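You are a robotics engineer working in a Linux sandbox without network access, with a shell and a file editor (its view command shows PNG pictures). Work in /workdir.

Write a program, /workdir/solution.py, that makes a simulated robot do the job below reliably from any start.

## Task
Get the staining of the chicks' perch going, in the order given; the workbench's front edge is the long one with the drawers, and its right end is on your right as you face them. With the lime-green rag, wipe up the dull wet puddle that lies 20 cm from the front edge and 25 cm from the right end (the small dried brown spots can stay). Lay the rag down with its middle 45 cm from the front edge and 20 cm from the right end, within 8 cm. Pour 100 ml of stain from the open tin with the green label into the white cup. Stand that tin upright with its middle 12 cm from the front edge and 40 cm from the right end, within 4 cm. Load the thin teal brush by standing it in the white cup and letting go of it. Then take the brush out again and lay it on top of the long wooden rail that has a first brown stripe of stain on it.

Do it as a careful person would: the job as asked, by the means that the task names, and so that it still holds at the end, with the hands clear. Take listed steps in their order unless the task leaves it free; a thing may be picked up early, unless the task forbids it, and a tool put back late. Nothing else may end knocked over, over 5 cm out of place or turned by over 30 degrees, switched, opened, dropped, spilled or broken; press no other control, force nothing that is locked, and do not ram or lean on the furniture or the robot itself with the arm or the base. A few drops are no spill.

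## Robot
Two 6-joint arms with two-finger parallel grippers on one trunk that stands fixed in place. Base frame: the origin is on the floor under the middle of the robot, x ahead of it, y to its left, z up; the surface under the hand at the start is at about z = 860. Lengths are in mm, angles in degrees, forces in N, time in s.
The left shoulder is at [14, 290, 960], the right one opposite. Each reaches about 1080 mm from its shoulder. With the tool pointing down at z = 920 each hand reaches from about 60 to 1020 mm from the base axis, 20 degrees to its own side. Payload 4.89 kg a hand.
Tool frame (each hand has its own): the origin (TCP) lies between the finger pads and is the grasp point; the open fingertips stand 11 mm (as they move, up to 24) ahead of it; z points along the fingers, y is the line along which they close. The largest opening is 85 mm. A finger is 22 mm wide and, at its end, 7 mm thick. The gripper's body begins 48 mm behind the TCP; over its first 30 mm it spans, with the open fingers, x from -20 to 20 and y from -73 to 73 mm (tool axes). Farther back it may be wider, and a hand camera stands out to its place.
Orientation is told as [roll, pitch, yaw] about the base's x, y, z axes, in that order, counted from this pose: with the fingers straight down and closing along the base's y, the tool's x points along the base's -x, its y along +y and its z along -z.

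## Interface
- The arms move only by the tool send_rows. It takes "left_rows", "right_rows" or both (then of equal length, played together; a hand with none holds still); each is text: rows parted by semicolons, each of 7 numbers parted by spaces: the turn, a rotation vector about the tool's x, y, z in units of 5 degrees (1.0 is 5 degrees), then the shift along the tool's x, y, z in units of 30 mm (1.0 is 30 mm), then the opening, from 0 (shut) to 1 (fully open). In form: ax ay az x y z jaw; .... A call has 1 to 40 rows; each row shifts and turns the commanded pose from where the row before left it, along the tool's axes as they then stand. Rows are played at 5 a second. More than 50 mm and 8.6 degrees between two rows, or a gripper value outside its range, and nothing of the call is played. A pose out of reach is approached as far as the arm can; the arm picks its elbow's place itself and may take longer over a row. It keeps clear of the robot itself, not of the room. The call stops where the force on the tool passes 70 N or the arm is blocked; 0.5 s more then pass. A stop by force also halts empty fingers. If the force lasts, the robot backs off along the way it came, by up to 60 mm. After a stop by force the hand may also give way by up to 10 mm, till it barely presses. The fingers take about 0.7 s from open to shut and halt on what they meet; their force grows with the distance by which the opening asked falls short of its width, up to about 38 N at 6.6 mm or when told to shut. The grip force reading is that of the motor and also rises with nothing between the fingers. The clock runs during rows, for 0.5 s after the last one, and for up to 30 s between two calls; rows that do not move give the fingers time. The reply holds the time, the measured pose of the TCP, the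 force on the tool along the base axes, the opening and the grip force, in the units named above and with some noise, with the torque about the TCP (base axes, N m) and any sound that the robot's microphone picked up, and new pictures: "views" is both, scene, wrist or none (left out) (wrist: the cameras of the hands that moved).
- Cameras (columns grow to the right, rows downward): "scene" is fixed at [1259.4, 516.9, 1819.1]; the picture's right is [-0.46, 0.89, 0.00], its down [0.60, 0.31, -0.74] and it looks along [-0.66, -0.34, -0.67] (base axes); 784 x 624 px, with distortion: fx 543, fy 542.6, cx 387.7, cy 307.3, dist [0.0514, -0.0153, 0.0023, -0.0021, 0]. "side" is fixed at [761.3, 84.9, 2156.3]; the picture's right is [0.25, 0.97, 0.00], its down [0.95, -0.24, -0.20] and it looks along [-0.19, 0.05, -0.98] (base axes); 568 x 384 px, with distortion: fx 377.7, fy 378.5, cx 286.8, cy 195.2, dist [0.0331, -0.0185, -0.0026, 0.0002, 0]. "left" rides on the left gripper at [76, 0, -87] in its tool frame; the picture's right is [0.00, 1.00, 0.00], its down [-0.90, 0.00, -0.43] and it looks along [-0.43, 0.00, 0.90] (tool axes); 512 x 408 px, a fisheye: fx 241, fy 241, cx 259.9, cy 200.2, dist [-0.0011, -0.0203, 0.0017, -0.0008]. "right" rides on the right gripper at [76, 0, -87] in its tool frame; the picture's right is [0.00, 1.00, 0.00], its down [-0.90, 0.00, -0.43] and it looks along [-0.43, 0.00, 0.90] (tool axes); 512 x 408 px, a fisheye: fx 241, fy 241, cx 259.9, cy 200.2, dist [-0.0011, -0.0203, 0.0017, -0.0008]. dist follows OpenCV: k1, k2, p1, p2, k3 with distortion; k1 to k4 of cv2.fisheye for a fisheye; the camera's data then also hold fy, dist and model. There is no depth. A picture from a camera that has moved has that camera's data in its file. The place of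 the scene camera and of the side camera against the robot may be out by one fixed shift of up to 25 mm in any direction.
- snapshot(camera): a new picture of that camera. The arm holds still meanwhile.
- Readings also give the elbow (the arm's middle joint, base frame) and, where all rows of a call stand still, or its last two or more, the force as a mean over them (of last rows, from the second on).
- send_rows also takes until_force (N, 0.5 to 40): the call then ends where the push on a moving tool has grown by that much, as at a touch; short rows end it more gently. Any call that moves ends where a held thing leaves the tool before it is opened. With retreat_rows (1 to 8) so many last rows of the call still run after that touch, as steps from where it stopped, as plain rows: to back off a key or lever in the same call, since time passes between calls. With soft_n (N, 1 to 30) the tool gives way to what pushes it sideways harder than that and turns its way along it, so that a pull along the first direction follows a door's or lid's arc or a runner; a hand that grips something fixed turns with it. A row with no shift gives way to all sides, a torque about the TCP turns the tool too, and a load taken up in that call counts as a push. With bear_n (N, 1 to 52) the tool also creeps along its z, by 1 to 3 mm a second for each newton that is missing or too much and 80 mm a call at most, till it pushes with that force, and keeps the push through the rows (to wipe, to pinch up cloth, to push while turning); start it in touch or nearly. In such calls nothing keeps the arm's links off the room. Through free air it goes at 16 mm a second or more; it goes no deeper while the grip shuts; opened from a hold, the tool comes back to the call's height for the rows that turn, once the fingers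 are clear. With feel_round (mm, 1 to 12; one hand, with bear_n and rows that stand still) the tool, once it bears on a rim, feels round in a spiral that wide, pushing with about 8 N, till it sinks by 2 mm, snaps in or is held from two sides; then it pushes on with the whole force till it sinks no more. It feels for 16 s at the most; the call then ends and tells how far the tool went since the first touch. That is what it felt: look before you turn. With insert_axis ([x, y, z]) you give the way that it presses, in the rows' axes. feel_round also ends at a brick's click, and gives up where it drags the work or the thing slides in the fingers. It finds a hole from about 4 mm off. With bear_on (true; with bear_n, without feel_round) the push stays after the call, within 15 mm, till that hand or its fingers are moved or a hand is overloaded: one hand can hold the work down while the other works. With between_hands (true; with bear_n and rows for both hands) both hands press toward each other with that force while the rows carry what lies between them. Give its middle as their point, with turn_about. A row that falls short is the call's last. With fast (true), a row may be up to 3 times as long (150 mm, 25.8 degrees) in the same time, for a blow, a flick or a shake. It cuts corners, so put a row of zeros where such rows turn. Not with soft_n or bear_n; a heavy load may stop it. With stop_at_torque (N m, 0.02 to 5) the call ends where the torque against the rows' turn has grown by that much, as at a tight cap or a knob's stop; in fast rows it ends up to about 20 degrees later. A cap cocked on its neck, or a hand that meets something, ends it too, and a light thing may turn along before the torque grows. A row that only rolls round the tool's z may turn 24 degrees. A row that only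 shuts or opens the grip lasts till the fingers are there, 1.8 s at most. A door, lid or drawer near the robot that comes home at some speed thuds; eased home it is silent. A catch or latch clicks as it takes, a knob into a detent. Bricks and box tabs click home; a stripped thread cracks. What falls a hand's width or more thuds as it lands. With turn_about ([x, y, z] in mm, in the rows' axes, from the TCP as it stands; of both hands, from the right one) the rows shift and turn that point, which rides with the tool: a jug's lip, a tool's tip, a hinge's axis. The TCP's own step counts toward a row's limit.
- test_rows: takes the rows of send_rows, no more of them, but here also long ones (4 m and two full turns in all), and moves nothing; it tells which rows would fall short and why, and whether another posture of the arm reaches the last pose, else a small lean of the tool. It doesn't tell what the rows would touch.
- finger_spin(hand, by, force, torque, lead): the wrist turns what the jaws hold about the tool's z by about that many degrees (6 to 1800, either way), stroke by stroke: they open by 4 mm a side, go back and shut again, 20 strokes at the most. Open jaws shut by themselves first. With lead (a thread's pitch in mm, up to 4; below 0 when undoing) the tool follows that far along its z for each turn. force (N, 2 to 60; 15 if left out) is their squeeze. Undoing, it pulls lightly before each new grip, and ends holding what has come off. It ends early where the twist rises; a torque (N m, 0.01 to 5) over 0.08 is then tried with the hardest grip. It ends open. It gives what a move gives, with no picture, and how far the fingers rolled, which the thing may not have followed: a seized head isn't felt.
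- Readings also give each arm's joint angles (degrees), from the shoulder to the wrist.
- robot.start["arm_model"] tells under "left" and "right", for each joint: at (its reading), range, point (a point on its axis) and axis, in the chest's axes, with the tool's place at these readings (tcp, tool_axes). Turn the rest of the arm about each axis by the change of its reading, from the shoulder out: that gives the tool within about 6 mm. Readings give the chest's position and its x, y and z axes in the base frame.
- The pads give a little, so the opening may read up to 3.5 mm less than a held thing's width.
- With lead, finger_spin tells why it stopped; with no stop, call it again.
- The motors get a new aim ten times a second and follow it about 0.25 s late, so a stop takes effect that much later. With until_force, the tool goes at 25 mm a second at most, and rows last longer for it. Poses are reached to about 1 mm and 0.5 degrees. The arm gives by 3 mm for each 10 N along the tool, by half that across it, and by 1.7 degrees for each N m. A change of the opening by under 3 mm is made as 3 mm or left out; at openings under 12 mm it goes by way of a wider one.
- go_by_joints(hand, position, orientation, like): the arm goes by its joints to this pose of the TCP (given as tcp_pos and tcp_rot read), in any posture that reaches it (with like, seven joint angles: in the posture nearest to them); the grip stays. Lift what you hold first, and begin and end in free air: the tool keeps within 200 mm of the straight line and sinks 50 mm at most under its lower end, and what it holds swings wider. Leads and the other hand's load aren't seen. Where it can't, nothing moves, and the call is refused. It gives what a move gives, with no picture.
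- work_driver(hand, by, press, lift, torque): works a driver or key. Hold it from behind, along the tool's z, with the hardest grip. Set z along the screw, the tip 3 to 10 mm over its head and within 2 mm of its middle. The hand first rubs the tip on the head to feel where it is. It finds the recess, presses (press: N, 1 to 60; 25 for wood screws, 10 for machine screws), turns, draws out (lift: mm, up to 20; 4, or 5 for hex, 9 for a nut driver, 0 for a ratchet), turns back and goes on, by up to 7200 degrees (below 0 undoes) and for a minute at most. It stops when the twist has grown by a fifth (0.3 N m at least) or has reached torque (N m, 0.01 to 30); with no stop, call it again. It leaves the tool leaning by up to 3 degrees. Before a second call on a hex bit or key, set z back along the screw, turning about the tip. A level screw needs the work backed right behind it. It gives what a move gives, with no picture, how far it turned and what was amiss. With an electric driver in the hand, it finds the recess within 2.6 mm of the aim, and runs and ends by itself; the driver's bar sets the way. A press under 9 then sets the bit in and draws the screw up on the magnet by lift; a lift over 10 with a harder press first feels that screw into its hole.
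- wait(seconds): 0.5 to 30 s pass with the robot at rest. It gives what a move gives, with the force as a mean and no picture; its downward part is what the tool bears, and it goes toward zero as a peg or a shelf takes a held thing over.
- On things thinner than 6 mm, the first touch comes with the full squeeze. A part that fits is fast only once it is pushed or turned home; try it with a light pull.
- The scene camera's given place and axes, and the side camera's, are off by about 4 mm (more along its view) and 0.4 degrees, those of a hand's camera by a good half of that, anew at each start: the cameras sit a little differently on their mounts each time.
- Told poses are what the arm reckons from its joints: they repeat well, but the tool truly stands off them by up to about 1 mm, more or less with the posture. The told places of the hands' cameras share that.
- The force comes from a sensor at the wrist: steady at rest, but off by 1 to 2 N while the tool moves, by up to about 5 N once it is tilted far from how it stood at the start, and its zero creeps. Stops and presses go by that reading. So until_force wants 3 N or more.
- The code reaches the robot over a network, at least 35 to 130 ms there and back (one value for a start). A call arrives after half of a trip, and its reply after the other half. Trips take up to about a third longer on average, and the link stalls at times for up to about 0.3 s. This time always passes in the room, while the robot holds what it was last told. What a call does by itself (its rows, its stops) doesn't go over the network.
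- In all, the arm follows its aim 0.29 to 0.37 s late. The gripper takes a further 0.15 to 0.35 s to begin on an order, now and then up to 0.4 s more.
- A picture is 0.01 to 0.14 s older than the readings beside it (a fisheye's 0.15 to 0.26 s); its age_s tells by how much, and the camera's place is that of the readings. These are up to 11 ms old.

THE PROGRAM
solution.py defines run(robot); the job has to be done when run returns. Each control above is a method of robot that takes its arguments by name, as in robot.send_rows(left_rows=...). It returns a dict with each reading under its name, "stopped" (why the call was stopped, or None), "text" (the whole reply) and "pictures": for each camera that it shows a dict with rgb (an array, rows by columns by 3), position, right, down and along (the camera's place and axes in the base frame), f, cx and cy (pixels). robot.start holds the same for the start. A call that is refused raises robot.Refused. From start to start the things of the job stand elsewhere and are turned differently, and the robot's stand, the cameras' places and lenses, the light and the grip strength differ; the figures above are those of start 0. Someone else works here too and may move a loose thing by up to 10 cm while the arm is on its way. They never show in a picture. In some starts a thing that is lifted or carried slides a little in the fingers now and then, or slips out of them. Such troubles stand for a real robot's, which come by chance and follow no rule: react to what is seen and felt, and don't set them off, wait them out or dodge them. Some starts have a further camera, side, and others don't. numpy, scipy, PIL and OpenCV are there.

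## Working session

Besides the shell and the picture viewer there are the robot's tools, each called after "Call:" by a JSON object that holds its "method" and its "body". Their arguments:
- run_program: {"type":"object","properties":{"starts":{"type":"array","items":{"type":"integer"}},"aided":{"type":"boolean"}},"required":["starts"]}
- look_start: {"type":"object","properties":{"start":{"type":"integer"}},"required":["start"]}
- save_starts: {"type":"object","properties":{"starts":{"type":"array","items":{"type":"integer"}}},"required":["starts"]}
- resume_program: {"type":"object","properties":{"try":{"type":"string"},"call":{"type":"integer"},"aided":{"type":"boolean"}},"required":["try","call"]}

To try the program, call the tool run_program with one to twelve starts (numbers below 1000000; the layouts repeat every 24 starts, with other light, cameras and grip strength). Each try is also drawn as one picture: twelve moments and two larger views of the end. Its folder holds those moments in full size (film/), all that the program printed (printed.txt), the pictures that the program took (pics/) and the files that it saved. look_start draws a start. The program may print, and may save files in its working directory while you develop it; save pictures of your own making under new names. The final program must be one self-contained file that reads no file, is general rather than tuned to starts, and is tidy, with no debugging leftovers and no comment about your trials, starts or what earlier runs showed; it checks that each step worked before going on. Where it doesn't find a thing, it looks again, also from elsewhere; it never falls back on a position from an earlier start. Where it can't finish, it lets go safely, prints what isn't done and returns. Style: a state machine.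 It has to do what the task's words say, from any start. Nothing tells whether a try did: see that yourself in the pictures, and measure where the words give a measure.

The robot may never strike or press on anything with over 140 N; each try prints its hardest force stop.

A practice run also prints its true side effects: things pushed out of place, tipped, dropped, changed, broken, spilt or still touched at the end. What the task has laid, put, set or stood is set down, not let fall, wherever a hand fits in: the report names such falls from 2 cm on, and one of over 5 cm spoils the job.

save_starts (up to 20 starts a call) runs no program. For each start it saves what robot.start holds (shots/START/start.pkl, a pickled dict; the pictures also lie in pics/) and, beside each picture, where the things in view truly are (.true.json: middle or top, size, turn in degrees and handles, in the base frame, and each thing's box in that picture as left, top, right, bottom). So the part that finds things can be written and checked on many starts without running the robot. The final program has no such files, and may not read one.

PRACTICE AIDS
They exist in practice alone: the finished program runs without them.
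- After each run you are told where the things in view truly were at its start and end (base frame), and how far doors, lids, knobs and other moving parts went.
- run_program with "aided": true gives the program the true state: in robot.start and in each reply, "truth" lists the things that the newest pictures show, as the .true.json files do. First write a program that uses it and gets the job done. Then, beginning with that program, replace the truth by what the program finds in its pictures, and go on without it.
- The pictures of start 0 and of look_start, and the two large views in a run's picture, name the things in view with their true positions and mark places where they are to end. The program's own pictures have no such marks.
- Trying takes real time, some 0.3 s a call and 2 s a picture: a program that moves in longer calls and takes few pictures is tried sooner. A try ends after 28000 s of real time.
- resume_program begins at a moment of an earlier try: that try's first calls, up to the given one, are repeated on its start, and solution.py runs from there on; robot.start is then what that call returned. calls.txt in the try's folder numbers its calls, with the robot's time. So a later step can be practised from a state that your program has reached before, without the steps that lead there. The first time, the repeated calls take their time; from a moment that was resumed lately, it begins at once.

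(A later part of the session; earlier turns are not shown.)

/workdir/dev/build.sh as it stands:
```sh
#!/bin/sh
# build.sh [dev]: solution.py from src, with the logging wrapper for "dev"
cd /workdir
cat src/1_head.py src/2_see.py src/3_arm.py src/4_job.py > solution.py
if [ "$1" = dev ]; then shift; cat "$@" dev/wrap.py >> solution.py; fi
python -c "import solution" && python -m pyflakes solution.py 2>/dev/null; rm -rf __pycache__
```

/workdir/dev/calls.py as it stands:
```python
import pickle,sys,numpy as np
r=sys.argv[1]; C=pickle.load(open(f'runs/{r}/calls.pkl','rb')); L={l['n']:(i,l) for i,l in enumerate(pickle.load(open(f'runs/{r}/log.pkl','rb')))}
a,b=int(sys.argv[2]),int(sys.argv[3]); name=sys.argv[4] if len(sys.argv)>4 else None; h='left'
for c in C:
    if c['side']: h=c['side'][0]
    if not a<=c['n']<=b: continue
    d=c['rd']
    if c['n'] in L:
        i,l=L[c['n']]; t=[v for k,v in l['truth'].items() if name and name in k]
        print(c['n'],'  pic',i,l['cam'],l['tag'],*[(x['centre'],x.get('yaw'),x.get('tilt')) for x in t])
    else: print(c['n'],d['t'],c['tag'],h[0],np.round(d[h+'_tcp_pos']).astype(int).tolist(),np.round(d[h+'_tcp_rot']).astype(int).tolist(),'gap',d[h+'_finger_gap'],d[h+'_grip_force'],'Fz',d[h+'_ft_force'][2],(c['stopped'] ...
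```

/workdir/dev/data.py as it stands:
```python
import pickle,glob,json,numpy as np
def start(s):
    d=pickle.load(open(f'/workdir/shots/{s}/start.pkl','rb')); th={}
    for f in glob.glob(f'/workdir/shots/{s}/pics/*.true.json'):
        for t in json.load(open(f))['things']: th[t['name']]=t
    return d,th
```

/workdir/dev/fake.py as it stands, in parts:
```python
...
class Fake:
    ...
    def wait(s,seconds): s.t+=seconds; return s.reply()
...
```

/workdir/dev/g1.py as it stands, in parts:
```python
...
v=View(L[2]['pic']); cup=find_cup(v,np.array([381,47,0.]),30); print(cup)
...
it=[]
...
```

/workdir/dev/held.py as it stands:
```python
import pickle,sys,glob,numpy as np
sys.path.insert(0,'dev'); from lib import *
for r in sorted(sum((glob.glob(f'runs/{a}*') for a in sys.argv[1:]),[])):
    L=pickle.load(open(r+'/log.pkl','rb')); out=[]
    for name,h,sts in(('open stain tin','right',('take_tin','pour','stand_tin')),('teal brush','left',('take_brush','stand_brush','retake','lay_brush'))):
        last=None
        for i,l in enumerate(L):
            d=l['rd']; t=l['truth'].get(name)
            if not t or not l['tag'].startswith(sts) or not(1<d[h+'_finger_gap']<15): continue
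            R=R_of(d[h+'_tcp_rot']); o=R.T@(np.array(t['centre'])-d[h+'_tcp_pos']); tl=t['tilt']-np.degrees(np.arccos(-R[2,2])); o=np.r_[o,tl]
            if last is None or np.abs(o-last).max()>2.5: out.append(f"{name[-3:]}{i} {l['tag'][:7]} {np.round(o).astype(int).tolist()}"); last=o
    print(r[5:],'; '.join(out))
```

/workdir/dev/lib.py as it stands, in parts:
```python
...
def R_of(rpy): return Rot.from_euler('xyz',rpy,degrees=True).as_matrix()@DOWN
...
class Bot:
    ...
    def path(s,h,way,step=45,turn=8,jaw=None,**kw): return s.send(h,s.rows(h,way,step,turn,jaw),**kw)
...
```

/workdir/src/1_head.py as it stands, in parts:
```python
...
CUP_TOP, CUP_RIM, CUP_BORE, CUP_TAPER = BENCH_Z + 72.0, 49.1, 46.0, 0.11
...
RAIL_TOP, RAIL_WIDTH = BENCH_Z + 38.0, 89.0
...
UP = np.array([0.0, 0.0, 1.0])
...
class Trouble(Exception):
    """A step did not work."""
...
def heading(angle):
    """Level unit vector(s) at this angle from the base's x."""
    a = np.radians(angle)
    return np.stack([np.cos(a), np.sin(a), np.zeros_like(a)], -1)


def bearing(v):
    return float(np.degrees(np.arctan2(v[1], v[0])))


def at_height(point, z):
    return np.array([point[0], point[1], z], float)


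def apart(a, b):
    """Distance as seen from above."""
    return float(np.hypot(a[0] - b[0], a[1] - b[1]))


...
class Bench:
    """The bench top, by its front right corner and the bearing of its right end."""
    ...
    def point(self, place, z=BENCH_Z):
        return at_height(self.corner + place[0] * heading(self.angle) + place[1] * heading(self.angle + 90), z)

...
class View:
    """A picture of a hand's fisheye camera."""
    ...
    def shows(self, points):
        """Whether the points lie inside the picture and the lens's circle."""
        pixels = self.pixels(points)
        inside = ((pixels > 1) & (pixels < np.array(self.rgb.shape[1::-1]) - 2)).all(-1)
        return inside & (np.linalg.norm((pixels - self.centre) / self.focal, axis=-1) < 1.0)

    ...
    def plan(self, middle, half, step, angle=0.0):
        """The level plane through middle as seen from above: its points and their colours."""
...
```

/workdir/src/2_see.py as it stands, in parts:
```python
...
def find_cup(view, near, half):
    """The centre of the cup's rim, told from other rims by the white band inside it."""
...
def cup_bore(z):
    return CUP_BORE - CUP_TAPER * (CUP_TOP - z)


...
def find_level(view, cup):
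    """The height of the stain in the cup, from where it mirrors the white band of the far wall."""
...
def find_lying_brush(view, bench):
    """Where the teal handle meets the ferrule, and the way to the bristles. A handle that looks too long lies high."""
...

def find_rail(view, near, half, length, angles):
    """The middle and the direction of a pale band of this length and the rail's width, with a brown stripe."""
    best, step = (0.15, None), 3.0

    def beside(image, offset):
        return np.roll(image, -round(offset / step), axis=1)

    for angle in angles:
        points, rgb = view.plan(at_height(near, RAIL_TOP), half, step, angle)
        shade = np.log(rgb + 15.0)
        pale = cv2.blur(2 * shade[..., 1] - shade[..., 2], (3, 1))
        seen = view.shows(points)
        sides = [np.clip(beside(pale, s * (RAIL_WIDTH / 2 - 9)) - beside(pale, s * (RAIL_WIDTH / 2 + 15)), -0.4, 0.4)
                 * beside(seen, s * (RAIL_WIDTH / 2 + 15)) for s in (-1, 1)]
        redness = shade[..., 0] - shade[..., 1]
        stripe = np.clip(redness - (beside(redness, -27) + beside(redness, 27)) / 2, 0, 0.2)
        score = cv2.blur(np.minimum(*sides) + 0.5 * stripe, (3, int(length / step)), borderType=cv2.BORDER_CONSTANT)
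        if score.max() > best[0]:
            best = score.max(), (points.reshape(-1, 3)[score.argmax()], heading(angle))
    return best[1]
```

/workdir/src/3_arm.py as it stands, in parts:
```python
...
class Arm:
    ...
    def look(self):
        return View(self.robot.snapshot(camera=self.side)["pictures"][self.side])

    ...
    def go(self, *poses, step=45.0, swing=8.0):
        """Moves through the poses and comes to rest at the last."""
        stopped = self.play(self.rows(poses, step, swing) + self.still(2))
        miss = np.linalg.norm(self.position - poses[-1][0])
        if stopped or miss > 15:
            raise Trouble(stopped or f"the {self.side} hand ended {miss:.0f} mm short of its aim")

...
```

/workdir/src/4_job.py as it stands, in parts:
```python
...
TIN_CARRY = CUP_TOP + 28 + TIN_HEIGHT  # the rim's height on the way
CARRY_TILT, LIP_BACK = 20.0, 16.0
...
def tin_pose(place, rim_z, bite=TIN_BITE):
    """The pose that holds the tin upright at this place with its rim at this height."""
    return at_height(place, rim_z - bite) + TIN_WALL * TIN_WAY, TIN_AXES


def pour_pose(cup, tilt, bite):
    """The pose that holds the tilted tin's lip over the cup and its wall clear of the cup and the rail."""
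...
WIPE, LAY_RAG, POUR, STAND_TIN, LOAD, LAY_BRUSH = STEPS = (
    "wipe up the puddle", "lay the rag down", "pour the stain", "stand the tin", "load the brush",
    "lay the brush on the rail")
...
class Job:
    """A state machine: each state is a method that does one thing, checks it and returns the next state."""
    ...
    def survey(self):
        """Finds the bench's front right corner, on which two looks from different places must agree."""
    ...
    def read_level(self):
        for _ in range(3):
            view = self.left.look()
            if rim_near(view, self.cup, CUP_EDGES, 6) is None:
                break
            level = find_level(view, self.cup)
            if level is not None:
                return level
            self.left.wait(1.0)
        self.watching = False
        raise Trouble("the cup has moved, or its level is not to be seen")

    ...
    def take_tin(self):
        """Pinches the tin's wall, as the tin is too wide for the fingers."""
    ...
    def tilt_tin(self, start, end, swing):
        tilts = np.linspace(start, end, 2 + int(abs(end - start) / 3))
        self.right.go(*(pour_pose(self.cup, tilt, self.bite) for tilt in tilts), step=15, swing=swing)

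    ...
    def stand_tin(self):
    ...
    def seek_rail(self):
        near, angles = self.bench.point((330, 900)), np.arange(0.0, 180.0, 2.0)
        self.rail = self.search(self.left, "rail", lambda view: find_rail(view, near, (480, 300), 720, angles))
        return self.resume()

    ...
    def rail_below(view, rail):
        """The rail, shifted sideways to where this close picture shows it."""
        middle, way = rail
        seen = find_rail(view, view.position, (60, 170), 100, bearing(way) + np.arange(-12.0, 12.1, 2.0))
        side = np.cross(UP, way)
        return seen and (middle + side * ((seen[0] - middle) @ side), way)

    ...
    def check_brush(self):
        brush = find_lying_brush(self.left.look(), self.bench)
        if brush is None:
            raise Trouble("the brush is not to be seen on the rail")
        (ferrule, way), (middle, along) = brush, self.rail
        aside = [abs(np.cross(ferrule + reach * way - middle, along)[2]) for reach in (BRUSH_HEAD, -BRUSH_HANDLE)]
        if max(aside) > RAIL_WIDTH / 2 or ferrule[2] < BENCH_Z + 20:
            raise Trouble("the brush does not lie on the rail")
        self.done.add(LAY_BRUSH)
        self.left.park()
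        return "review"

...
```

View /workdir/v/m1.png

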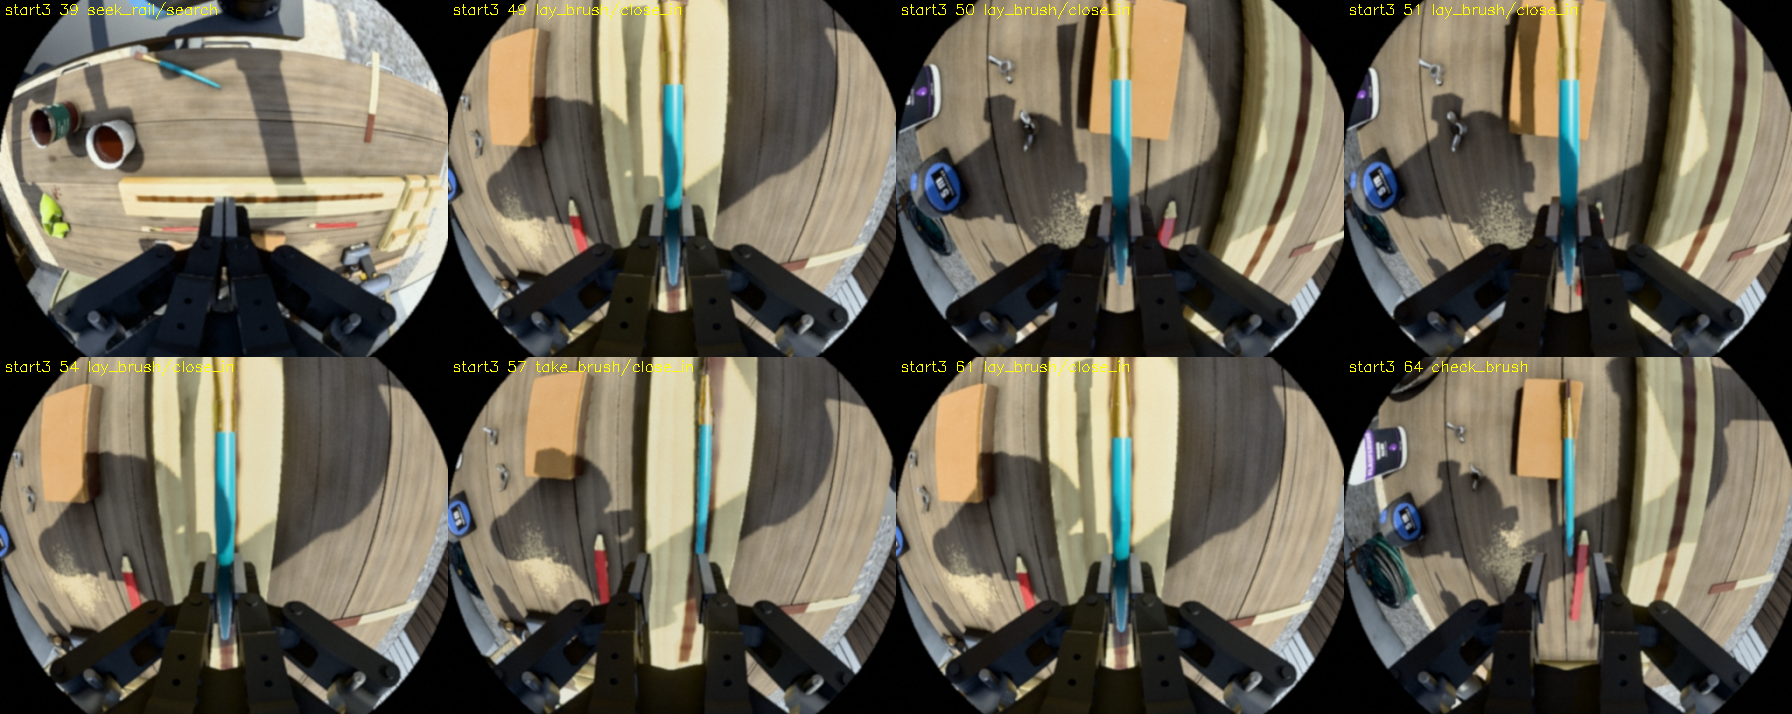

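```bash
cd /workdir && python dev/calls.py 009_start35 98 125 teal | cut -c1-220; echo; python dev/calls.py 009_start28 1 163 | awk '{print $1,$2,$3,$4,$5}' | grep -v pic | tr '\n' ';' | cut -c1-5000; python dev/held.py 009
```

```text
98   pic 38 left seek_rail/search ([389.0, 342.0, 865.0], -120.0, 0)
99 188.2 take_brush/search/travel/go l [408, 269, 1210] [0, 0, 0] gap 26.0 0.1 Fz -1.2 
100   pic 39 left take_brush/search ([389.0, 342.0, 865.0], -120.0, 0)
101 191.8 take_brush/close_in/travel/go l [404, 376, 990] [0, 0, 61] gap 26.0 0.1 Fz -0.6 
102   pic 40 left take_brush/close_in ([389.0, 342.0, 865.0], -120.0, 0)
103 193.8 take_brush/go l [411, 375, 930] [0, 0, 60] gap 26.0 0.0 Fz -0.4 
104   pic 41 left take_brush ([389.0, 342.0, 865.0], -120.0, 0)
105 198.4 take_brush/touch l [411, 375, 884] [0, 0, 60] gap 26.0 0.0 Fz 0.6 stopped in row 19 (left hand): the force on the tool changed by as muc
106 200.2 take_brush/go l [411, 375, 885] [0, 0, 60] gap 26.0 0.0 Fz 0.2 
107 201.5 take_brush/grip l [411, 375, 885] [0, 0, 60] gap 0.0 29.0 Fz -0.1 
108 203.6 take_brush/rise/go l [411, 375, 910] [0, 0, 60] gap 0.0 28.7 Fz -0.9 
109 207.7 attempt/back_off/rise/go l [411, 374, 1091] [0, 0, 60] gap 0.0 28.9 Fz -1.2 
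110 210.8 take_brush/search/travel/go l [409, 270, 1210] [0, 0, 0] gap 26.0 0.1 Fz -0.8 
111   pic 42 left take_brush/search ([362.0, 249.0, 865.0], -120.0, 0)
112 214.3 take_brush/close_in/travel/go l [377, 281, 990] [0, 0, 60] gap 26.0 0.1 Fz 0.2 
113   pic 43 left take_brush/close_in ([362.0, 249.0, 865.0], -120.0, 0)
114 216.3 take_brush/go l [385, 281, 930] [0, 0, 60] gap 26.0 0.1 Fz 0.8 
115   pic 44 left take_brush ([362.0, 249.0, 865.0], -120.0, 0)
116 220.9 take_brush/touch l [385, 281, 884] [0, 0, 60] gap 26.0 0.1 Fz 0.7 stopped in row 19 (left hand): the force on the tool changed by as muc
117 222.6 take_brush/go l [385, 281, 885] [0, 0, 60] gap 26.0 0.1 Fz 0.2 
118 224.1 take_brush/grip l [385, 281, 885] [0, 0, 60] gap 9.2 35.6 Fz 0.3 
119 226.2 take_brush/rise/go l [385, 281, 910] [0, 0, 60] gap 9.2 35.8 Fz -1.0 
120   pic 45 left take_brush/check_brush_hold/look_at_load ([365.0, 246.0, 890.0], -120.0, 1)
121 228.8 stand_brush/close_in/travel/rise/go l [384, 281, 1050] [0, 0, 60] gap 9.2 36.0 Fz -0.7 
122 233.1 stand_brush/close_in/travel/go l [466, 31, 1048] [0, -20, -44] gap 9.2 35.6 Fz -0.5 
123   pic 46 left stand_brush/close_in ([444.0, 52.0, 1016.0], 136.0, 20)
124   pic 47 left stand_brush/check_brush_hold/look_at_load ([444.0, 52.0, 1016.0], 136.0, 19)
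125 236.0 stand_brush/go l [470, 26, 1061] [0, -47, -44] gap 9.2 35.3 Fz 0.3 

1 3.2 survey/park/travel/go l [350,;2 5.7 survey/travel/go r [377,;4 8.6 survey/travel/go r [329,;6 12.6 survey/sees_wet/travel/go r [534,;8 14.4 take_rag/search/travel/rise/go r [534,;9 17.1 take_rag/search/travel/go r [364,;11 20.8 take_rag/close_in/travel/go r [748,;13 23.2 take_rag/go r [827,;14 27.9 take_rag/touch r [827,;16 32.8 take_rag r [827,;17 34.9 take_rag/rise/go r [826,;18 37.7 wipe/lower_rag/travel/rise/go r [826,;19 43.2 wipe/lower_rag/travel/go r [417,;20 45.7 wipe/lower_rag/touch r [417,;21 53.2 wipe r [416,;22 56.2 lay_rag/lower_rag/travel/rise/go r [415,;23 60.7 lay_rag/lower_rag/travel/go r [664,;24 63.5 lay_rag/lower_rag/touch r [665,;25 65.4 lay_rag/grip r [664,;26 68.2 lay_rag/rise/go r [664,;27 70.5 check_rag/sees_wet/travel/go r [535,;29 72.3 check_rag/travel/rise/go r [534,;30 74.3 check_rag/travel/go r [590,;32 76.7 watch_cup/seek_cup/search/travel/go l [366,;34 80.2 watch_cup/close_in/travel/go l [354,;37 83.3 take_tin/seek_tin/search/travel/go r [363,;39 88.8 take_tin/close_in/travel/go r [473,;41 91.0 take_tin/go r [469,;43 95.1 take_tin/touch r [469,;44 96.6 take_tin/grip r [469,;46 98.8 take_tin/rise/go r [469,;48 101.7 pour/go r [469,;50 106.1 pour/go r [441,;53 109.0 pour/tilt_tin/go r [439,;54 111.5 pour/wait r [439,;57 114.2 pour/tilt_tin/go r [435,;58 116.8 pour/wait r [435,;61 119.6 pour/tilt_tin/go r [434,;62 122.1 pour/wait r [434,;65 124.6 pour/tilt_tin/go r [431,;66 127.2 pour/wait r [431,;69 129.7 pour/tilt_tin/go r [429,;70 132.2 pour/wait r [429,;73 134.5 pour/tilt_tin/go r [427,;74 138.6 pour/wait r [427,;77 140.9 pour/tilt_tin/go r [425,;78 145.0 pour/wait r [425,;81 146.8 pour/tilt_tin/go r [425,;82 150.9 pour/wait r [425,;85 152.8 pour/tilt_tin/go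 r [425,;86 156.9 pour/wait r [425,;89 158.8 pour/tilt_tin/go r [425,;90 162.8 pour/wait r [425,;93 164.7 pour/tilt_tin/go r [424,;94 168.8 pour/wait r [424,;97 170.7 pour/tilt_tin/go r [424,;98 174.7 pour/wait r [424,;101 176.6 pour/tilt_tin/go r [424,;102 180.7 pour/wait r [424,;104 185.1 pour/tilt_tin/go r [441,;107 190.2 stand_tin/go r [354,;109 193.0 stand_tin/go r [354,;110 195.6 stand_tin/touch r [355,;111 196.9 stand_tin/grip r [355,;112 199.3 stand_tin/go r [355,;114 204.7 check_tin/park/travel/go r [350,;115 206.9 seek_rail/search/travel/rise/go l [354,;116 210.0 seek_rail/search/travel/go l [366,;118 212.9 take_brush/search/travel/go l [366,;120 218.4 take_brush/close_in/travel/go l [321,;122 220.5 take_brush/go l [318,;124 225.1 take_brush/touch l [318,;125 226.8 take_brush/go l [317,;126 228.3 take_brush/grip l [317,;127 230.5 take_brush/rise/go l [317,;129 233.1 stand_brush/close_in/travel/rise/go l [317,;130 237.1 stand_brush/close_in/travel/go l [436,;133 240.0 stand_brush/go l [444,;134 243.3 stand_brush/go l [428,;136 244.9 stand_brush/grip l [428,;137 247.5 stand_brush/go l [400,;138 249.2 retake_brush/travel/go l [400,;139 252.3 retake_brush/wait l [400,;141 254.2 retake_brush/close_in/travel/go l [411,;143 257.1 retake_brush/go l [434,;144 258.5 retake_brush/grip l [434,;145 262.0 retake_brush/go l [446,;146 264.6 retake_brush/wait l [446,;147 268.2 retake_brush/go l [480,;148 269.9 lay_brush/close_in/travel/rise/go l [479,;149 275.5 lay_brush/close_in/travel/go l [535,;151 277.7 lay_brush/go l [541,;152 279.9 lay_brush/touch l [541,;153 281.3 lay_brush/grip l [541,;154 284.0 lay_brush/go l [540,;156 286.0 check_brush/park/travel/rise/go l [540,;157 289.9 check_brush/park/travel/go l [350,;158 292.2 review/search/travel/go r [364,;160 294.1 review/seek_tin/search/travel/go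 r [364,;162 296.6 attempt/park/travel/go r [350,;163 298.4 attempt/park/travel/go l [350,;
009_start25 tin14 take_ti [1, 42, 50, 0]; ush44 take_br [41, 0, 20, 1]; ush50 lay_bru [41, 0, 12, 8]
009_start26 tin14 take_ti [-1, 42, 50, 0]; ush44 take_br [41, 0, 21, 0]; ush50 lay_bru [38, 0, 14, 7]
009_start28 tin14 take_ti [-1, 41, 50, 0]; ush52 take_br [43, 0, 20, 1]; ush58 lay_bru [44, 0, 9, 0]
009_start29 tin14 take_ti [0, 41, 50, 0]; ush46 take_br [40, 0, 20, 0]; ush52 lay_bru [37, 0, 15, 18]
009_start3 tin15 take_ti [-1, 42, 50, 0]; tin37 stand_t [-1, 40, 54, 1]; ush43 take_br [39, 0, 20, 1]; ush49 lay_bru [37, 0, 15, 26]; ush50 lay_bru [39, 0, 16, 23]; ush60 take_br [39, 0, 19, 90]
009_start30 tin15 take_ti [0, 41, 50, -1]; tin18 pour/po [-1, 40, 54, 2]; ush45 take_br [44, 0, 20, 1]; ush51 lay_bru [44, 0, 10, 6]
009_start33 tin14 take_ti [0, 40, 50, 0]; ush44 take_br [42, 0, 19, 0]; ush50 lay_bru [40, 0, 11, 7]
009_start34 tin14 take_ti [0, 42, 49, 0]; tin17 pour/po [0, 41, 53, 1]; tin40 stand_t [1, 41, 56, 2]; ush46 take_br [41, 0, 20, 1]; ush52 lay_bru [43, 0, 22, 26]
009_start35 tin14 take_ti [-1, 41, 50, 0]; ush45 take_br [40, 0, 20, 1]; ush51 lay_bru [38, 0, 13, 6]
009_start36 tin14 take_ti [0, 41, 50, 0]; ush44 take_br [43, 0, 20, 0]
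009_start39 tin14 take_ti [-1, 41, 50, -1]; ush42 take_br [41, 0, 20, 0]; ush48 lay_bru [42, 0, 11, 2]
009_start8 tin14 take_ti [1, 42, 49, 0]; ush44 take_br [38, 0, 19, 0]; ush50 lay_bru [38, 0, 14, 6]/workdir/dev/held.py:10: RuntimeWarning: invalid value encountered in arccos
  R=R_of(d[h+'_tcp_rot']); o=R.T@(np.array(t['centre'])-d[h+'_tcp_pos']); tl=t['tilt']-np.degrees(np.arccos(-R[2,2])); o=np.r_[o,tl]
```

```bash
cd /workdir && cat > dev/pour.py <<'EOF'
import sys,time,pickle,glob,copy; sys.path.insert(0,'dev')
from data import *; from show import *; from lib import R_of
exec(''.join(open(f'src/{n}.py').read() for n in('1_head','2_see','3_arm','4_job')))
np.set_printoptions(precision=1,suppress=True,linewidth=200)
for r in sorted(sum((glob.glob(f'runs/{a}*') for a in sys.argv[1:]),[])):
    L=pickle.load(open(r+'/log.pkl','rb')); o=[]; cup=None; first=None
    for i,l in enumerate(L):
        d=l['rd']; h=l['cam']; v=View(l['pic'])
        if h!='left': continue
        if l['tag']=='watch_cup/close_in':
            cup=find_cup(v,at_height(v.position-132*heading(143),932),110)
        elif 'read_level' in l['tag']:
            lv=find_level(v,cup)
            if lv is None: o.append('None'); continue
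            if first is None: first=lv; o.append('first %.1f'%(lv-860)); continue
            R=R_of(d['right_tcp_rot']); tl=np.degrees(np.arccos(min(1,-R[2,2])))
            t=l['truth'].get('open stain tin',{}).get('tilt')
            o.append('%.1f(%s):%.0f'%(tl,t,np.pi*cup_bore((lv+first)/2)**2*(lv-first)/1000))
    print(r[5:],*o)
EOF
python dev/pour.py 009
```

```text
009_start25 first 29.8 19.7(21):1 28.5(30):1 35.6(37):2 42.2(44):1 47.1(48):1 51.2(52):11 55.3(57):46 58.6(60):83 59.1(60):98 59.5(61):104 19.9(21):103
009_start26 first 31.0 20.3(22):1 28.3(30):1 35.7(37):0 42.0(43):0 47.3(49):1 51.3(52):7 55.1(56):43 58.4(59):81 59.5(61):97 59.8(61):99 20.0(21):99
009_start28 first 29.8 19.6(21):-1 28.4(30):-1 36.0(37):-1 41.7(43):-1 47.3(49):-1 51.4(53):9 54.9(56):41 59.0(60):86 58.8(60):91 59.5(60):96 59.5(60):95 60.2(61):97 60.2(61):96 60.5(61):98 20.1(22):100
009_start29 first 33.5 20.0(22):-1 28.5(30):-1 35.8(37):-1 41.8(43):-1 47.2(48):-1 51.5(53):7 55.2(56):48 58.2(59):80 59.5(60):96 59.5(60):97 59.5(60):102 20.3(22):102
009_start3 first 33.3 20.0(21):-1 28.2(29):-1 35.9(37):-1 41.8(43):-1 47.3(48):-1 51.6(53):6 55.0(56):42 58.4(59):81 59.5(60):97 20.3(21):98
009_start30 first 31.1 20.1(22):-1 28.3(30):-1 36.0(38):-1 42.0(43):-1 46.8(48):-1 51.4(52):2 55.2(56):41 58.7(60):79 59.3(60):86 60.5(61):103 20.3(22):104
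009_start33 first 33.5 19.8(21):0 28.4(30):-1 35.7(37):-1 41.9(43):0 47.2(48):0 51.6(53):13 55.0(56):45 58.6(60):84 59.1(60):87 60.0(61):102 20.1(21):102
009_start34 first 30.5 19.9(21):0 28.4(30):1 35.6(37):1 41.7(43):1 47.3(48):1 51.6(52):5 55.1(56):34 58.4(59):70 60.1(61):93 60.5(61):95 60.7(61):101 20.3(21):102
009_start35 first 30.7 19.6(21):0 28.5(30):-1 35.8(37):0 41.9(43):0 47.2(48):0 51.7(53):12 54.9(56):44 58.6(60):81 59.3(60):97 20.3(22):96
009_start36 first 30.8 19.7(21):0 28.5(30):1 35.9(37):1 41.7(43):0 47.4(49):1 51.5(53):11 54.9(56):44 58.7(60):84 59.1(60):96 59.4(61):102 19.9(21):103
009_start39 first 29.4 19.8(21):0 29.0(30):0 35.3(37):-1 42.3(44):-1 47.0(48):-1 51.6(53):8 54.9(56):45 58.5(60):81 59.7(61):101 20.0(21):99
009_start8 first 31.0 20.0(21):0 28.2(30):0 36.0(37):0 41.7(43):0 47.3(49):0 51.3(52):4 55.1(56):48 58.4(59):81 59.0(60):91 60.0(61):104 19.9(21):105
```

```bash
cd /workdir && cat > dev/rail.py <<'EOF'
import sys,time,pickle,glob,copy; sys.path.insert(0,'dev')
from data import *; from show import *; from lib import R_of
exec(''.join(open(f'src/{n}.py').read() for n in('1_head','2_see','3_arm','4_job')))
np.set_printoptions(precision=1,suppress=True,linewidth=200)
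def fr(view, near, half, length, angles, k):
    best, step = (-9, None), 3.0
    def beside(image, offset):
        return np.roll(image, -round(offset / step), axis=1)
    for angle in angles:
        points, rgb = view.plan(at_height(near, RAIL_TOP), half, step, angle)
        shade = np.log(rgb + 15.0)
        pale = cv2.blur((2+k) * shade[..., 1] - shade[..., 2]-k*shade[...,0], (3, 1))
        seen = view.shows(points)
        sides = [np.clip(beside(pale, s * (RAIL_WIDTH / 2 - 9)) - beside(pale, s * (RAIL_WIDTH / 2 + 15)), -0.4, 0.4)
                 * beside(seen, s * (RAIL_WIDTH / 2 + 15)) for s in (-1, 1)]
        redness = shade[..., 0] - shade[..., 1]
        stripe = np.clip(redness - (beside(redness, -27) + beside(redness, 27)) / 2, 0, 0.2)
        score = cv2.blur(np.minimum(*sides) + 0.5 * stripe, (3, int(length / step)), borderType=cv2.BORDER_CONSTANT)
        if score.max() > best[0]:
            best = score.max(), (points.reshape(-1, 3)[score.argmax()], heading(angle)), score, points
    s,(m,w),score,points=best
    far=np.abs(np.cross(points-m,w)[...,2])>40
    return s,m,w,score[far].max()
for r in sorted(sum((glob.glob(f'runs/{a}*') for a in sys.argv[1:]),[])):
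    L=pickle.load(open(r+'/log.pkl','rb')); o=[]
    d0,th=start(int(r.split('start')[1])%24); w=th['workbench']['top']; B=Bench(np.array([w[0]-385,w[1]-800,860.]),0.)
    T=th['long perch rail']; way=heading(T['yaw']%180)
    for i,l in enumerate(L):
        v=View(l['pic'])
        for k in (0,2):
            if l['tag'].startswith('seek_rail'): s,m,w_,s2=fr(v,B.point((330,900)),(480,300),720,np.arange(0,180,2.),k); t='far'
            elif l['tag'].startswith('lay_brush'): s,m,w_,s2=fr(v,v.position,(100,220),150,np.arange(78,103,2.),k); t='near'
            elif l['tag'].startswith('check_brush'): s,m,w_,s2=fr(v,v.position,(140,220),220,np.arange(78,103,2.),k); t='chk'
            else: continue
            o.append((t+' ' if k==0 else '|')+'%.2f/%.2f %.0f,%.0f'%(s,s2,np.cross(m-T['centre'],way)[2],bearing(w_)-T['yaw']%180)+(',%.0f'%((m-T['centre'])@way) if t=='far' else ''))
    print(r[5:],*o)
EOF
python dev/rail.py 008 009
```

```text
008_start0 near 0.44/0.14 -0,-2 |0.45/0.23 -0,-2 near 0.45/0.12 1,-2 |0.45/0.12 1,-2 chk 0.47/0.14 1,-2 |0.47/0.11 1,-2
008_start13 near 0.43/0.14 0,0 |0.43/0.07 0,0 near 0.45/0.08 0,-2 |0.45/0.08 0,-2 chk 0.45/0.13 2,-2 |0.46/0.06 2,-2
008_start22 near 0.48/0.16 1,-1 |0.49/0.21 1,-1 near 0.47/0.14 3,-1 |0.48/0.09 3,-1 chk 0.46/0.10 3,-1 |0.47/0.10 2,1
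008_start3 near 0.42/0.14 -0,-2 |0.43/0.05 1,0
008_start7 near 0.44/0.15 2,4 |0.45/0.17 2,4 near 0.44/0.07 -0,0 |0.45/0.07 -1,-2 chk 0.46/0.12 -1,0 |0.46/0.12 -1,0
008_start8 near 0.45/0.14 -3,-2 |0.45/0.23 -0,-2 near 0.46/0.10 -3,-2 |0.46/0.11 -3,-2 chk 0.47/0.15 -1,-2 |0.48/0.13 -4,-2
009_start25 far 0.39/0.09 -6,0,-24 |0.41/0.09 -6,0,-24 near 0.42/0.20 -2,-2 |0.43/0.13 -2,-2 chk 0.42/0.11 -3,0 |0.42/0.17 -6,0
009_start26 far 0.36/0.11 -6,0,12 |0.43/0.11 -6,0,12 near 0.38/0.10 -1,0 |0.44/0.08 -1,0 chk 0.35/0.09 -1,0 |0.43/0.21 -1,0
009_start28 far 0.44/0.17 -6,0,-21 |0.43/0.15 -6,0,-21 near 0.41/0.18 -1,2 |0.42/0.16 -1,2 chk 0.44/0.07 -3,2 |0.44/0.23 -3,2
009_start29 far 0.43/0.11 -6,0,15 |0.44/0.12 -6,0,15 near 0.45/0.12 -0,0 |0.45/0.12 -0,0 chk 0.45/0.13 -6,0 |0.45/0.22 -6,0
009_start3 far 0.38/0.14 -9,0,9 |0.42/0.14 -9,0,9 near 0.42/0.09 0,-2 |0.42/0.05 -0,-2 near 0.45/0.27 134,-4 |0.47/0.31 130,-2 near 0.28/0.25 125,-2 |0.34/0.28 -3,-4 near 0.25/0.21 -4,-2 |0.34/0.18 -4,-2 near 0.25/0.21 -5,-2 |0.34/0.18 -4,-4 near 0.41/0.11 -5,-2 |0.41/0.06 1,-2 far 0.37/0.13 -9,0,15 |0.40/0.13 -9,0,12 near 0.42/0.08 2,-4 |0.43/0.08 1,0 near 0.43/0.28 136,-4 |0.44/0.30 133,-4 near 0.30/0.25 126,-2 |0.34/0.30 -5,-4 chk 0.41/0.19 -2,-2 |0.44/0.18 -2,0
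009_start30 far 0.42/0.16 -9,0,6 |0.44/0.14 -9,0,6 near 0.41/0.13 5,-2 |0.43/0.11 4,-2 chk 0.45/0.12 -4,0 |0.45/0.21 -4,0
009_start33 far 0.42/0.18 -9,0,12 |0.42/0.16 -9,0,12 near 0.45/0.13 -2,0 |0.45/0.10 -2,0 chk 0.42/0.15 -1,-2 |0.42/0.15 -1,-2
009_start34 far 0.44/0.16 -12,0,-21 |0.44/0.17 -12,0,-21 near 0.47/0.11 -2,-2 |0.48/0.14 -2,-2 chk 0.42/0.10 1,0 |0.44/0.19 1,0
009_start35 far 0.41/0.12 -18,0,3 |0.44/0.12 -15,0,12 near 0.49/0.15 -1,0 |0.50/0.16 -1,0 near 0.39/0.15 -1,6 |0.44/0.19 -3,4 chk 0.39/0.13 3,0 |0.44/0.16 3,-2
009_start36 far 0.44/0.15 -9,0,15 |0.45/0.14 -9,0,15 near 0.42/0.13 -2,-2 |0.43/0.11 -2,-2 chk 0.44/0.13 -7,0 |0.45/0.21 -7,0
009_start39 far 0.38/0.14 -13,0,11 |0.45/0.11 -13,0,11 near 0.38/0.09 -2,0 |0.48/0.10 -2,0 chk 0.34/0.19 -5,0 |0.40/0.20 -2,0
009_start8 far 0.46/0.18 -12,0,15 |0.46/0.19 -9,0,12 near 0.46/0.11 -2,-2 |0.46/0.14 -2,-2 chk 0.43/0.13 -5,2 |0.43/0.18 -5,2
```

```bash
cd /workdir && python - <<'EOF'
import re
p='src/2_see.py'; s=open(p).read()
a=s.index('def find_rail(')
s=s[:a]+'''def find_rail(view, near, half, length, angles):
    """The middle and the direction of a pale band of this length and the rail's width, with a brown stripe."""
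    best, step = (0.27, None), 3.0
    inside, outside = RAIL_WIDTH / 2 - 9, RAIL_WIDTH / 2 + 15
    valid = np.s_[:, round(outside / step):-round(outside / step)]

    def beside(image, offset):
        return np.roll(image, -round(offset / step), axis=1)

    for angle in angles:
        points, rgb = view.plan(at_height(near, RAIL_TOP), np.add(half, (length / 2, outside)), step, angle)
        red, green, blue = cv2.split(np.log(rgb + 15.0))
        pale, seen = cv2.blur(4 * green - 2 * red - blue, (3, 1)), view.shows(points)
        sides = [np.clip(beside(pale, s * inside) - beside(pale, s * outside), -0.4, 0.4) * beside(seen, s * outside)
                 for s in (-1, 1)]
        stripe = np.clip(red - green - (beside(red - green, -27) + beside(red - green, 27)) / 2, 0, 0.2)
        score = cv2.blur(np.minimum(*sides) + 0.5 * stripe, (3, int(length / step)), borderType=cv2.BORDER_CONSTANT)
        if score[valid].max() > best[0]:
            best = score[valid].max(), (points[valid].reshape(-1, 3)[score[valid].argmax()], heading(angle))
    return best[1]


'''
open(p,'w').write(s)
p='src/4_job.py'; s=open(p).read()
s=s.replace("find_rail(view, near, (480, 300), 720, angles))","find_rail(view, near, (120, 240), 720, angles))")
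s=s.replace('''        """The rail, shifted sideways to where this close picture shows it."""
        middle, way = rail
        seen = find_rail(view, view.position, (60, 170), 100, bearing(way) + np.arange(-12.0, 12.1, 2.0))
        side = np.cross(UP, way)
''','''        """The rail, shifted a little sideways to where this close picture shows it."""
        middle, way = rail
        side = np.cross(UP, way)
        below = view.position - side * ((view.position - middle) @ side)
        seen = find_rail(view, below, (25, 36), 150, bearing(way) + np.arange(-8.0, 8.1, 2.0))
''')
s=s.replace('''        brush = find_lying_brush(self.left.look(), self.bench)
        if brush is None:
            raise Trouble("the brush is not to be seen on the rail")
''','''        view = self.left.look()
        brush, self.rail = find_lying_brush(view, self.bench), self.rail_below(view, self.rail)
        if brush is None or self.rail is None:
            raise Trouble("the brush is not to be seen on the rail")
''')
open(p,'w').write(s)
EOF
cat > dev/rail.py <<'EOF'
import sys,time,pickle,glob,copy; sys.path.insert(0,'dev')
from data import *; from show import *; from lib import R_of
exec(''.join(open(f'src/{n}.py').read() for n in('1_head','2_see','3_arm','4_job')))
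np.set_printoptions(precision=1,suppress=True,linewidth=200)
for r in sorted(sum((glob.glob(f'runs/{a}*') for a in sys.argv[1:]),[])):
    L=pickle.load(open(r+'/log.pkl','rb')); o=[]
    d0,th=start(int(r.split('start')[1])%24); w=th['workbench']['top']; B=Bench(np.array([w[0]-385,w[1]-800,860.]),0.)
    T=th['long perch rail']; way=heading(T['yaw']%180); c=np.array(T['centre'])
    for i,l in enumerate(L):
        v=View(l['pic']); t0=time.time()
        if l['tag'].startswith(('seek_rail','take_brush/search','watch_cup/seek_cup')): f=find_rail(v,B.point((330,900)),(120,240),720,np.arange(0,180,2.)); t='far'
        elif l['tag'].startswith(('lay_brush','check_brush')): f=Job.rail_below(v,(c+12*np.cross(UP,way),way)); t='near'
        else: continue
        o.append(t+' '+('None' if f is None else '%.0f,%.0f'%(np.cross(f[0]-c,way)[2],bearing(f[1])-T['yaw']%180)+(',%.0f'%((f[0]-c)@way) if t=='far' else '')))
    print(r[5:],*o)
EOF
time python dev/rail.py 008 009
```

```text
008_start0 far -7,0,9 far -10,0,9 near 2,0 near -0,0 near -0,0
008_start13 far -12,0,6 far -12,0,6 near -0,0 near 0,0 near -1,0
008_start22 far -12,-1,22 far -9,-1,22 near -1,0 near 2,0 near 3,0
008_start3 far -6,0,3 far -7,0,12 near 2,0 far -7,0,12 far -10,0,12 far -7,0,12 far -7,0,9
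008_start7 far -10,0,9 far -10,0,9 near 1,0 near -0,0 near -1,0
008_start8 far -12,0,-18 far -13,0,15 far -12,0,-18 near -1,0 near -3,0 near -4,0
009_start25 far -6,0,-9 far -6,0,-24 far -6,0,-21 near -3,0 near -4,0
009_start26 far -7,0,12 far -7,0,9 far -7,0,9 near -0,0 near -1,0
009_start28 far -6,0,-21 far -3,0,-21 far -6,0,-21 near -1,0 near -6,0
009_start29 far -7,0,12 far -7,0,15 far -7,0,15 near -0,0 near -6,0
009_start3 far -7,0,12 far -7,0,12 far -7,0,12 near -0,0 near -7,0 near -5,0 near -4,0 near -5,0 near -0,0 far -7,0,12 far -7,0,12 near -0,0 near -7,0 near -5,0 near -4,0
009_start30 far -7,0,9 far -10,0,6 far -7,0,9 near 2,0 near -3,0
009_start33 far -7,0,12 far -7,0,12 far -7,0,12 near -3,0 near -9,0
009_start34 far -12,0,-0 far -12,0,-21 far -12,0,-21 near -2,0 near -1,0
009_start35 far -16,0,12 far -16,0,12 far -18,0,6 far -18,0,9 near -0,0 near -2,0 near 2,0
009_start36 far -10,0,15 far -10,0,15 far -10,0,9 near -0,0 near -8,0
009_start39 far -14,0,8 far -14,0,11 far -11,0,20 near -4,0 near -6,0
009_start8 far -10,0,15 far -10,0,12 far -12,0,12 near -3,0 near -1,0
real	0m59.565s
user	0m58.562s
sys	0m0.997s
```

```bash
cd /workdir && cat > dev/exp_pour.py <<'EOF'

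_plain=run
def run(robot):
    if apart(robot.start['left_tcp_pos'],[454.2,136.7])>0.5: return _plain(robot)
    j=Job(robot); j.survey(); j.done|={WIPE,LAY_RAG}; j.watching=True
    j.take_tin(); arm=j.right
    j.cup=j.bench.point((130,200),CUP_TOP)
    arm.go(tin_pose(j.tin,TIN_CARRY,j.bite),step=15,swing=2.5)
    arm.go(pour_pose(j.cup,CARRY_TILT,j.bite),step=15,swing=2.5); t=CARRY_TILT
    for n in (28.5,35.8,41.9,47.1,51.5,55.1,58.5,59.3,59.5):
        j.tilt_tin(t,n,1.5); arm.wait(3.5); t=n; print(round(np.degrees(np.arccos(-arm.axes[2,2])),1),end=' ')
    j.tilt_tin(t,CARRY_TILT,3.0); j.stand_tin()
EOF
dev/build.sh dev dev/exp_pour.py && timeout 550 python dev/fake.py 2>&1 | tail -4; cat dev/fake.py | head -70
```

```text
20 t 229 calls 76 pics 52 ['Poured 98 ml.', 'The job is done.'] {} {}
21 t 230 calls 76 pics 52 ['Poured 98 ml.', 'The job is done.'] {} {}
22 t 229 calls 76 pics 52 ['Poured 98 ml.', 'The job is done.'] {} {}
23 t 229 calls 76 pics 52 ['Poured 98 ml.', 'The job is done.'] {} {}
import sys,time,pickle,io,contextlib; sys.path.insert(0,'dev')
from data import *
import lib
G={}
exec(''.join(open(f'src/{n}.py').read() for n in('1_head','2_see','3_arm','4_job')),G)
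np.set_printoptions(precision=0,suppress=True,linewidth=200)
Rot=lib.Rot
class Fake:
    class Refused(Exception): pass
    def __init__(s,d):
        s.start=d; s.t=0; s.bad={}; s.n=0; s.pics=0
        s.P={h:np.array(d[h+'_tcp_pos']) for h in('left','right')}; s.R={h:lib.R_of(d[h+'_tcp_rot']) for h in s.P}; s.jaw={h:1 for h in s.P}
        s.K={h:lib.Kin(d['arm_model'][h]) for h in s.P}; s.q={h:np.array(d[h+'_joint angles']) for h in s.P}; s.maxtilt=0; s.ext={}
    def reply(s,st=None):
        r=dict(stopped=st,t=s.t)
        for h in s.P: r.update({h+'_tcp_pos':s.P[h],h+'_tcp_rot':lib.rpy_of(s.R[h]),h+'_finger_gap':max(5,85*s.jaw[h]),h+'_mean force':[0,0,0],h+'_ft_force':[0,0,0],h+'_wrist_torque':[0,0,0]})
        return r
    def state(s):
        f=sys._getframe(); last=None
        while f and f.f_code.co_name!='work': last=f.f_code.co_name; f=f.f_back
        return last
    def send_rows(s,**k):
        h='left' if 'left_rows' in k else 'right'; s.n+=1; rows=np.array([list(map(float,r.split())) for r in k[h+'_rows'].split(';')]); assert len(rows)<=40
        st=s.state(); cut=k.get('until_force') and not(st=='take_tin')
        for r in rows[:int(len(rows)*.75) if cut else None]:
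            assert np.linalg.norm(r[:3])*5<=8.6 and np.linalg.norm(r[3:6])*30<=50,r
            s.P[h]=s.P[h]+s.R[h]@r[3:6]*30; s.R[h]=s.R[h]@Rot.from_rotvec(np.radians(r[:3]*5)).as_matrix(); s.jaw[h]=r[6]; s.t+=.2
            if np.abs(r[:6]).max()>0:
                s.q[h],e=s.K[h].ik(s.P[h],s.R[h],s.q[h],12); q=s.q[h]
                if e>0.01: s.bad[(st,h)]=(round(e*300),s.P[h].copy(),q.copy())
                if q[3]<20 or q[3]>158 or abs(q[5])<20 or abs(q[5])>160: s.ext[(st,h)]=q.copy()
        s.t+=.6
        s.maxtilt=max(s.maxtilt,np.degrees(np.arccos(min(1,-s.R['right'][2,2]))))
        return s.reply('touch' if cut else None)
    def wait(s,seconds): s.t+=seconds; return s.reply()
    def snapshot(s,camera): s.pics+=1; return dict(pictures={camera:s.start['pictures'][camera]})
for sd in map(int,sys.argv[1:]) if sys.argv[1:] else range(24):
    d,th=start(sd); F=Fake(d); c=lambda n,z: G['at_height'](th[n]['centre'],z); w=th['workbench']['top']; B=G['Bench'](np.array([w[0]-385,w[1]-800,860.]),0.); H=G['heading']
    a=H(th['teal brush']['yaw']); cup=c('stain cup',932); f=H(G['bearing'](np.array([60,420,0])-cup)); ra=c('long perch rail',898); rw=H(th['long perch rail']['yaw'])
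    G.update(find_bench=lambda v:B, wet_points=lambda v,m:np.zeros((0,3)), find_rag=lambda v,b: B.point((450,200)) if F.state() in('check_rag','review') else c('microfibre rag',868),
      find_tin=lambda v,n,h,*a: B.point((120,400),976) if F.state() in('check_tin','review') else c('open stain tin',976), find_cup=lambda v,n,h: cup,
      find_level=lambda v,c: 892+max(0,330-G['tin_capacity'](F.maxtilt))/5.7, find_rail=lambda *a:(ra,rw),
      find_lying_brush=lambda v,b:(ra,rw) if F.state()=='check_brush' else (c('teal brush',865)+33*a,a), find_standing_brush=lambda v,c:(G['at_height'](cup,866.5)+35*f,-f*.743+[0,0,.669]),
      held_brush_tip=lambda *a:140., label_depth=lambda *a:15., rim_near=lambda v,c,*a:c)
    o=io.StringIO()
    with contextlib.redirect_stdout(o): G['run'](F)
    print(sd,'t %.0f calls %d pics %d'%(F.t,F.n,F.pics),[l for l in o.getvalue().splitlines() if not l.startswith('  ')],F.bad,F.ext)
```

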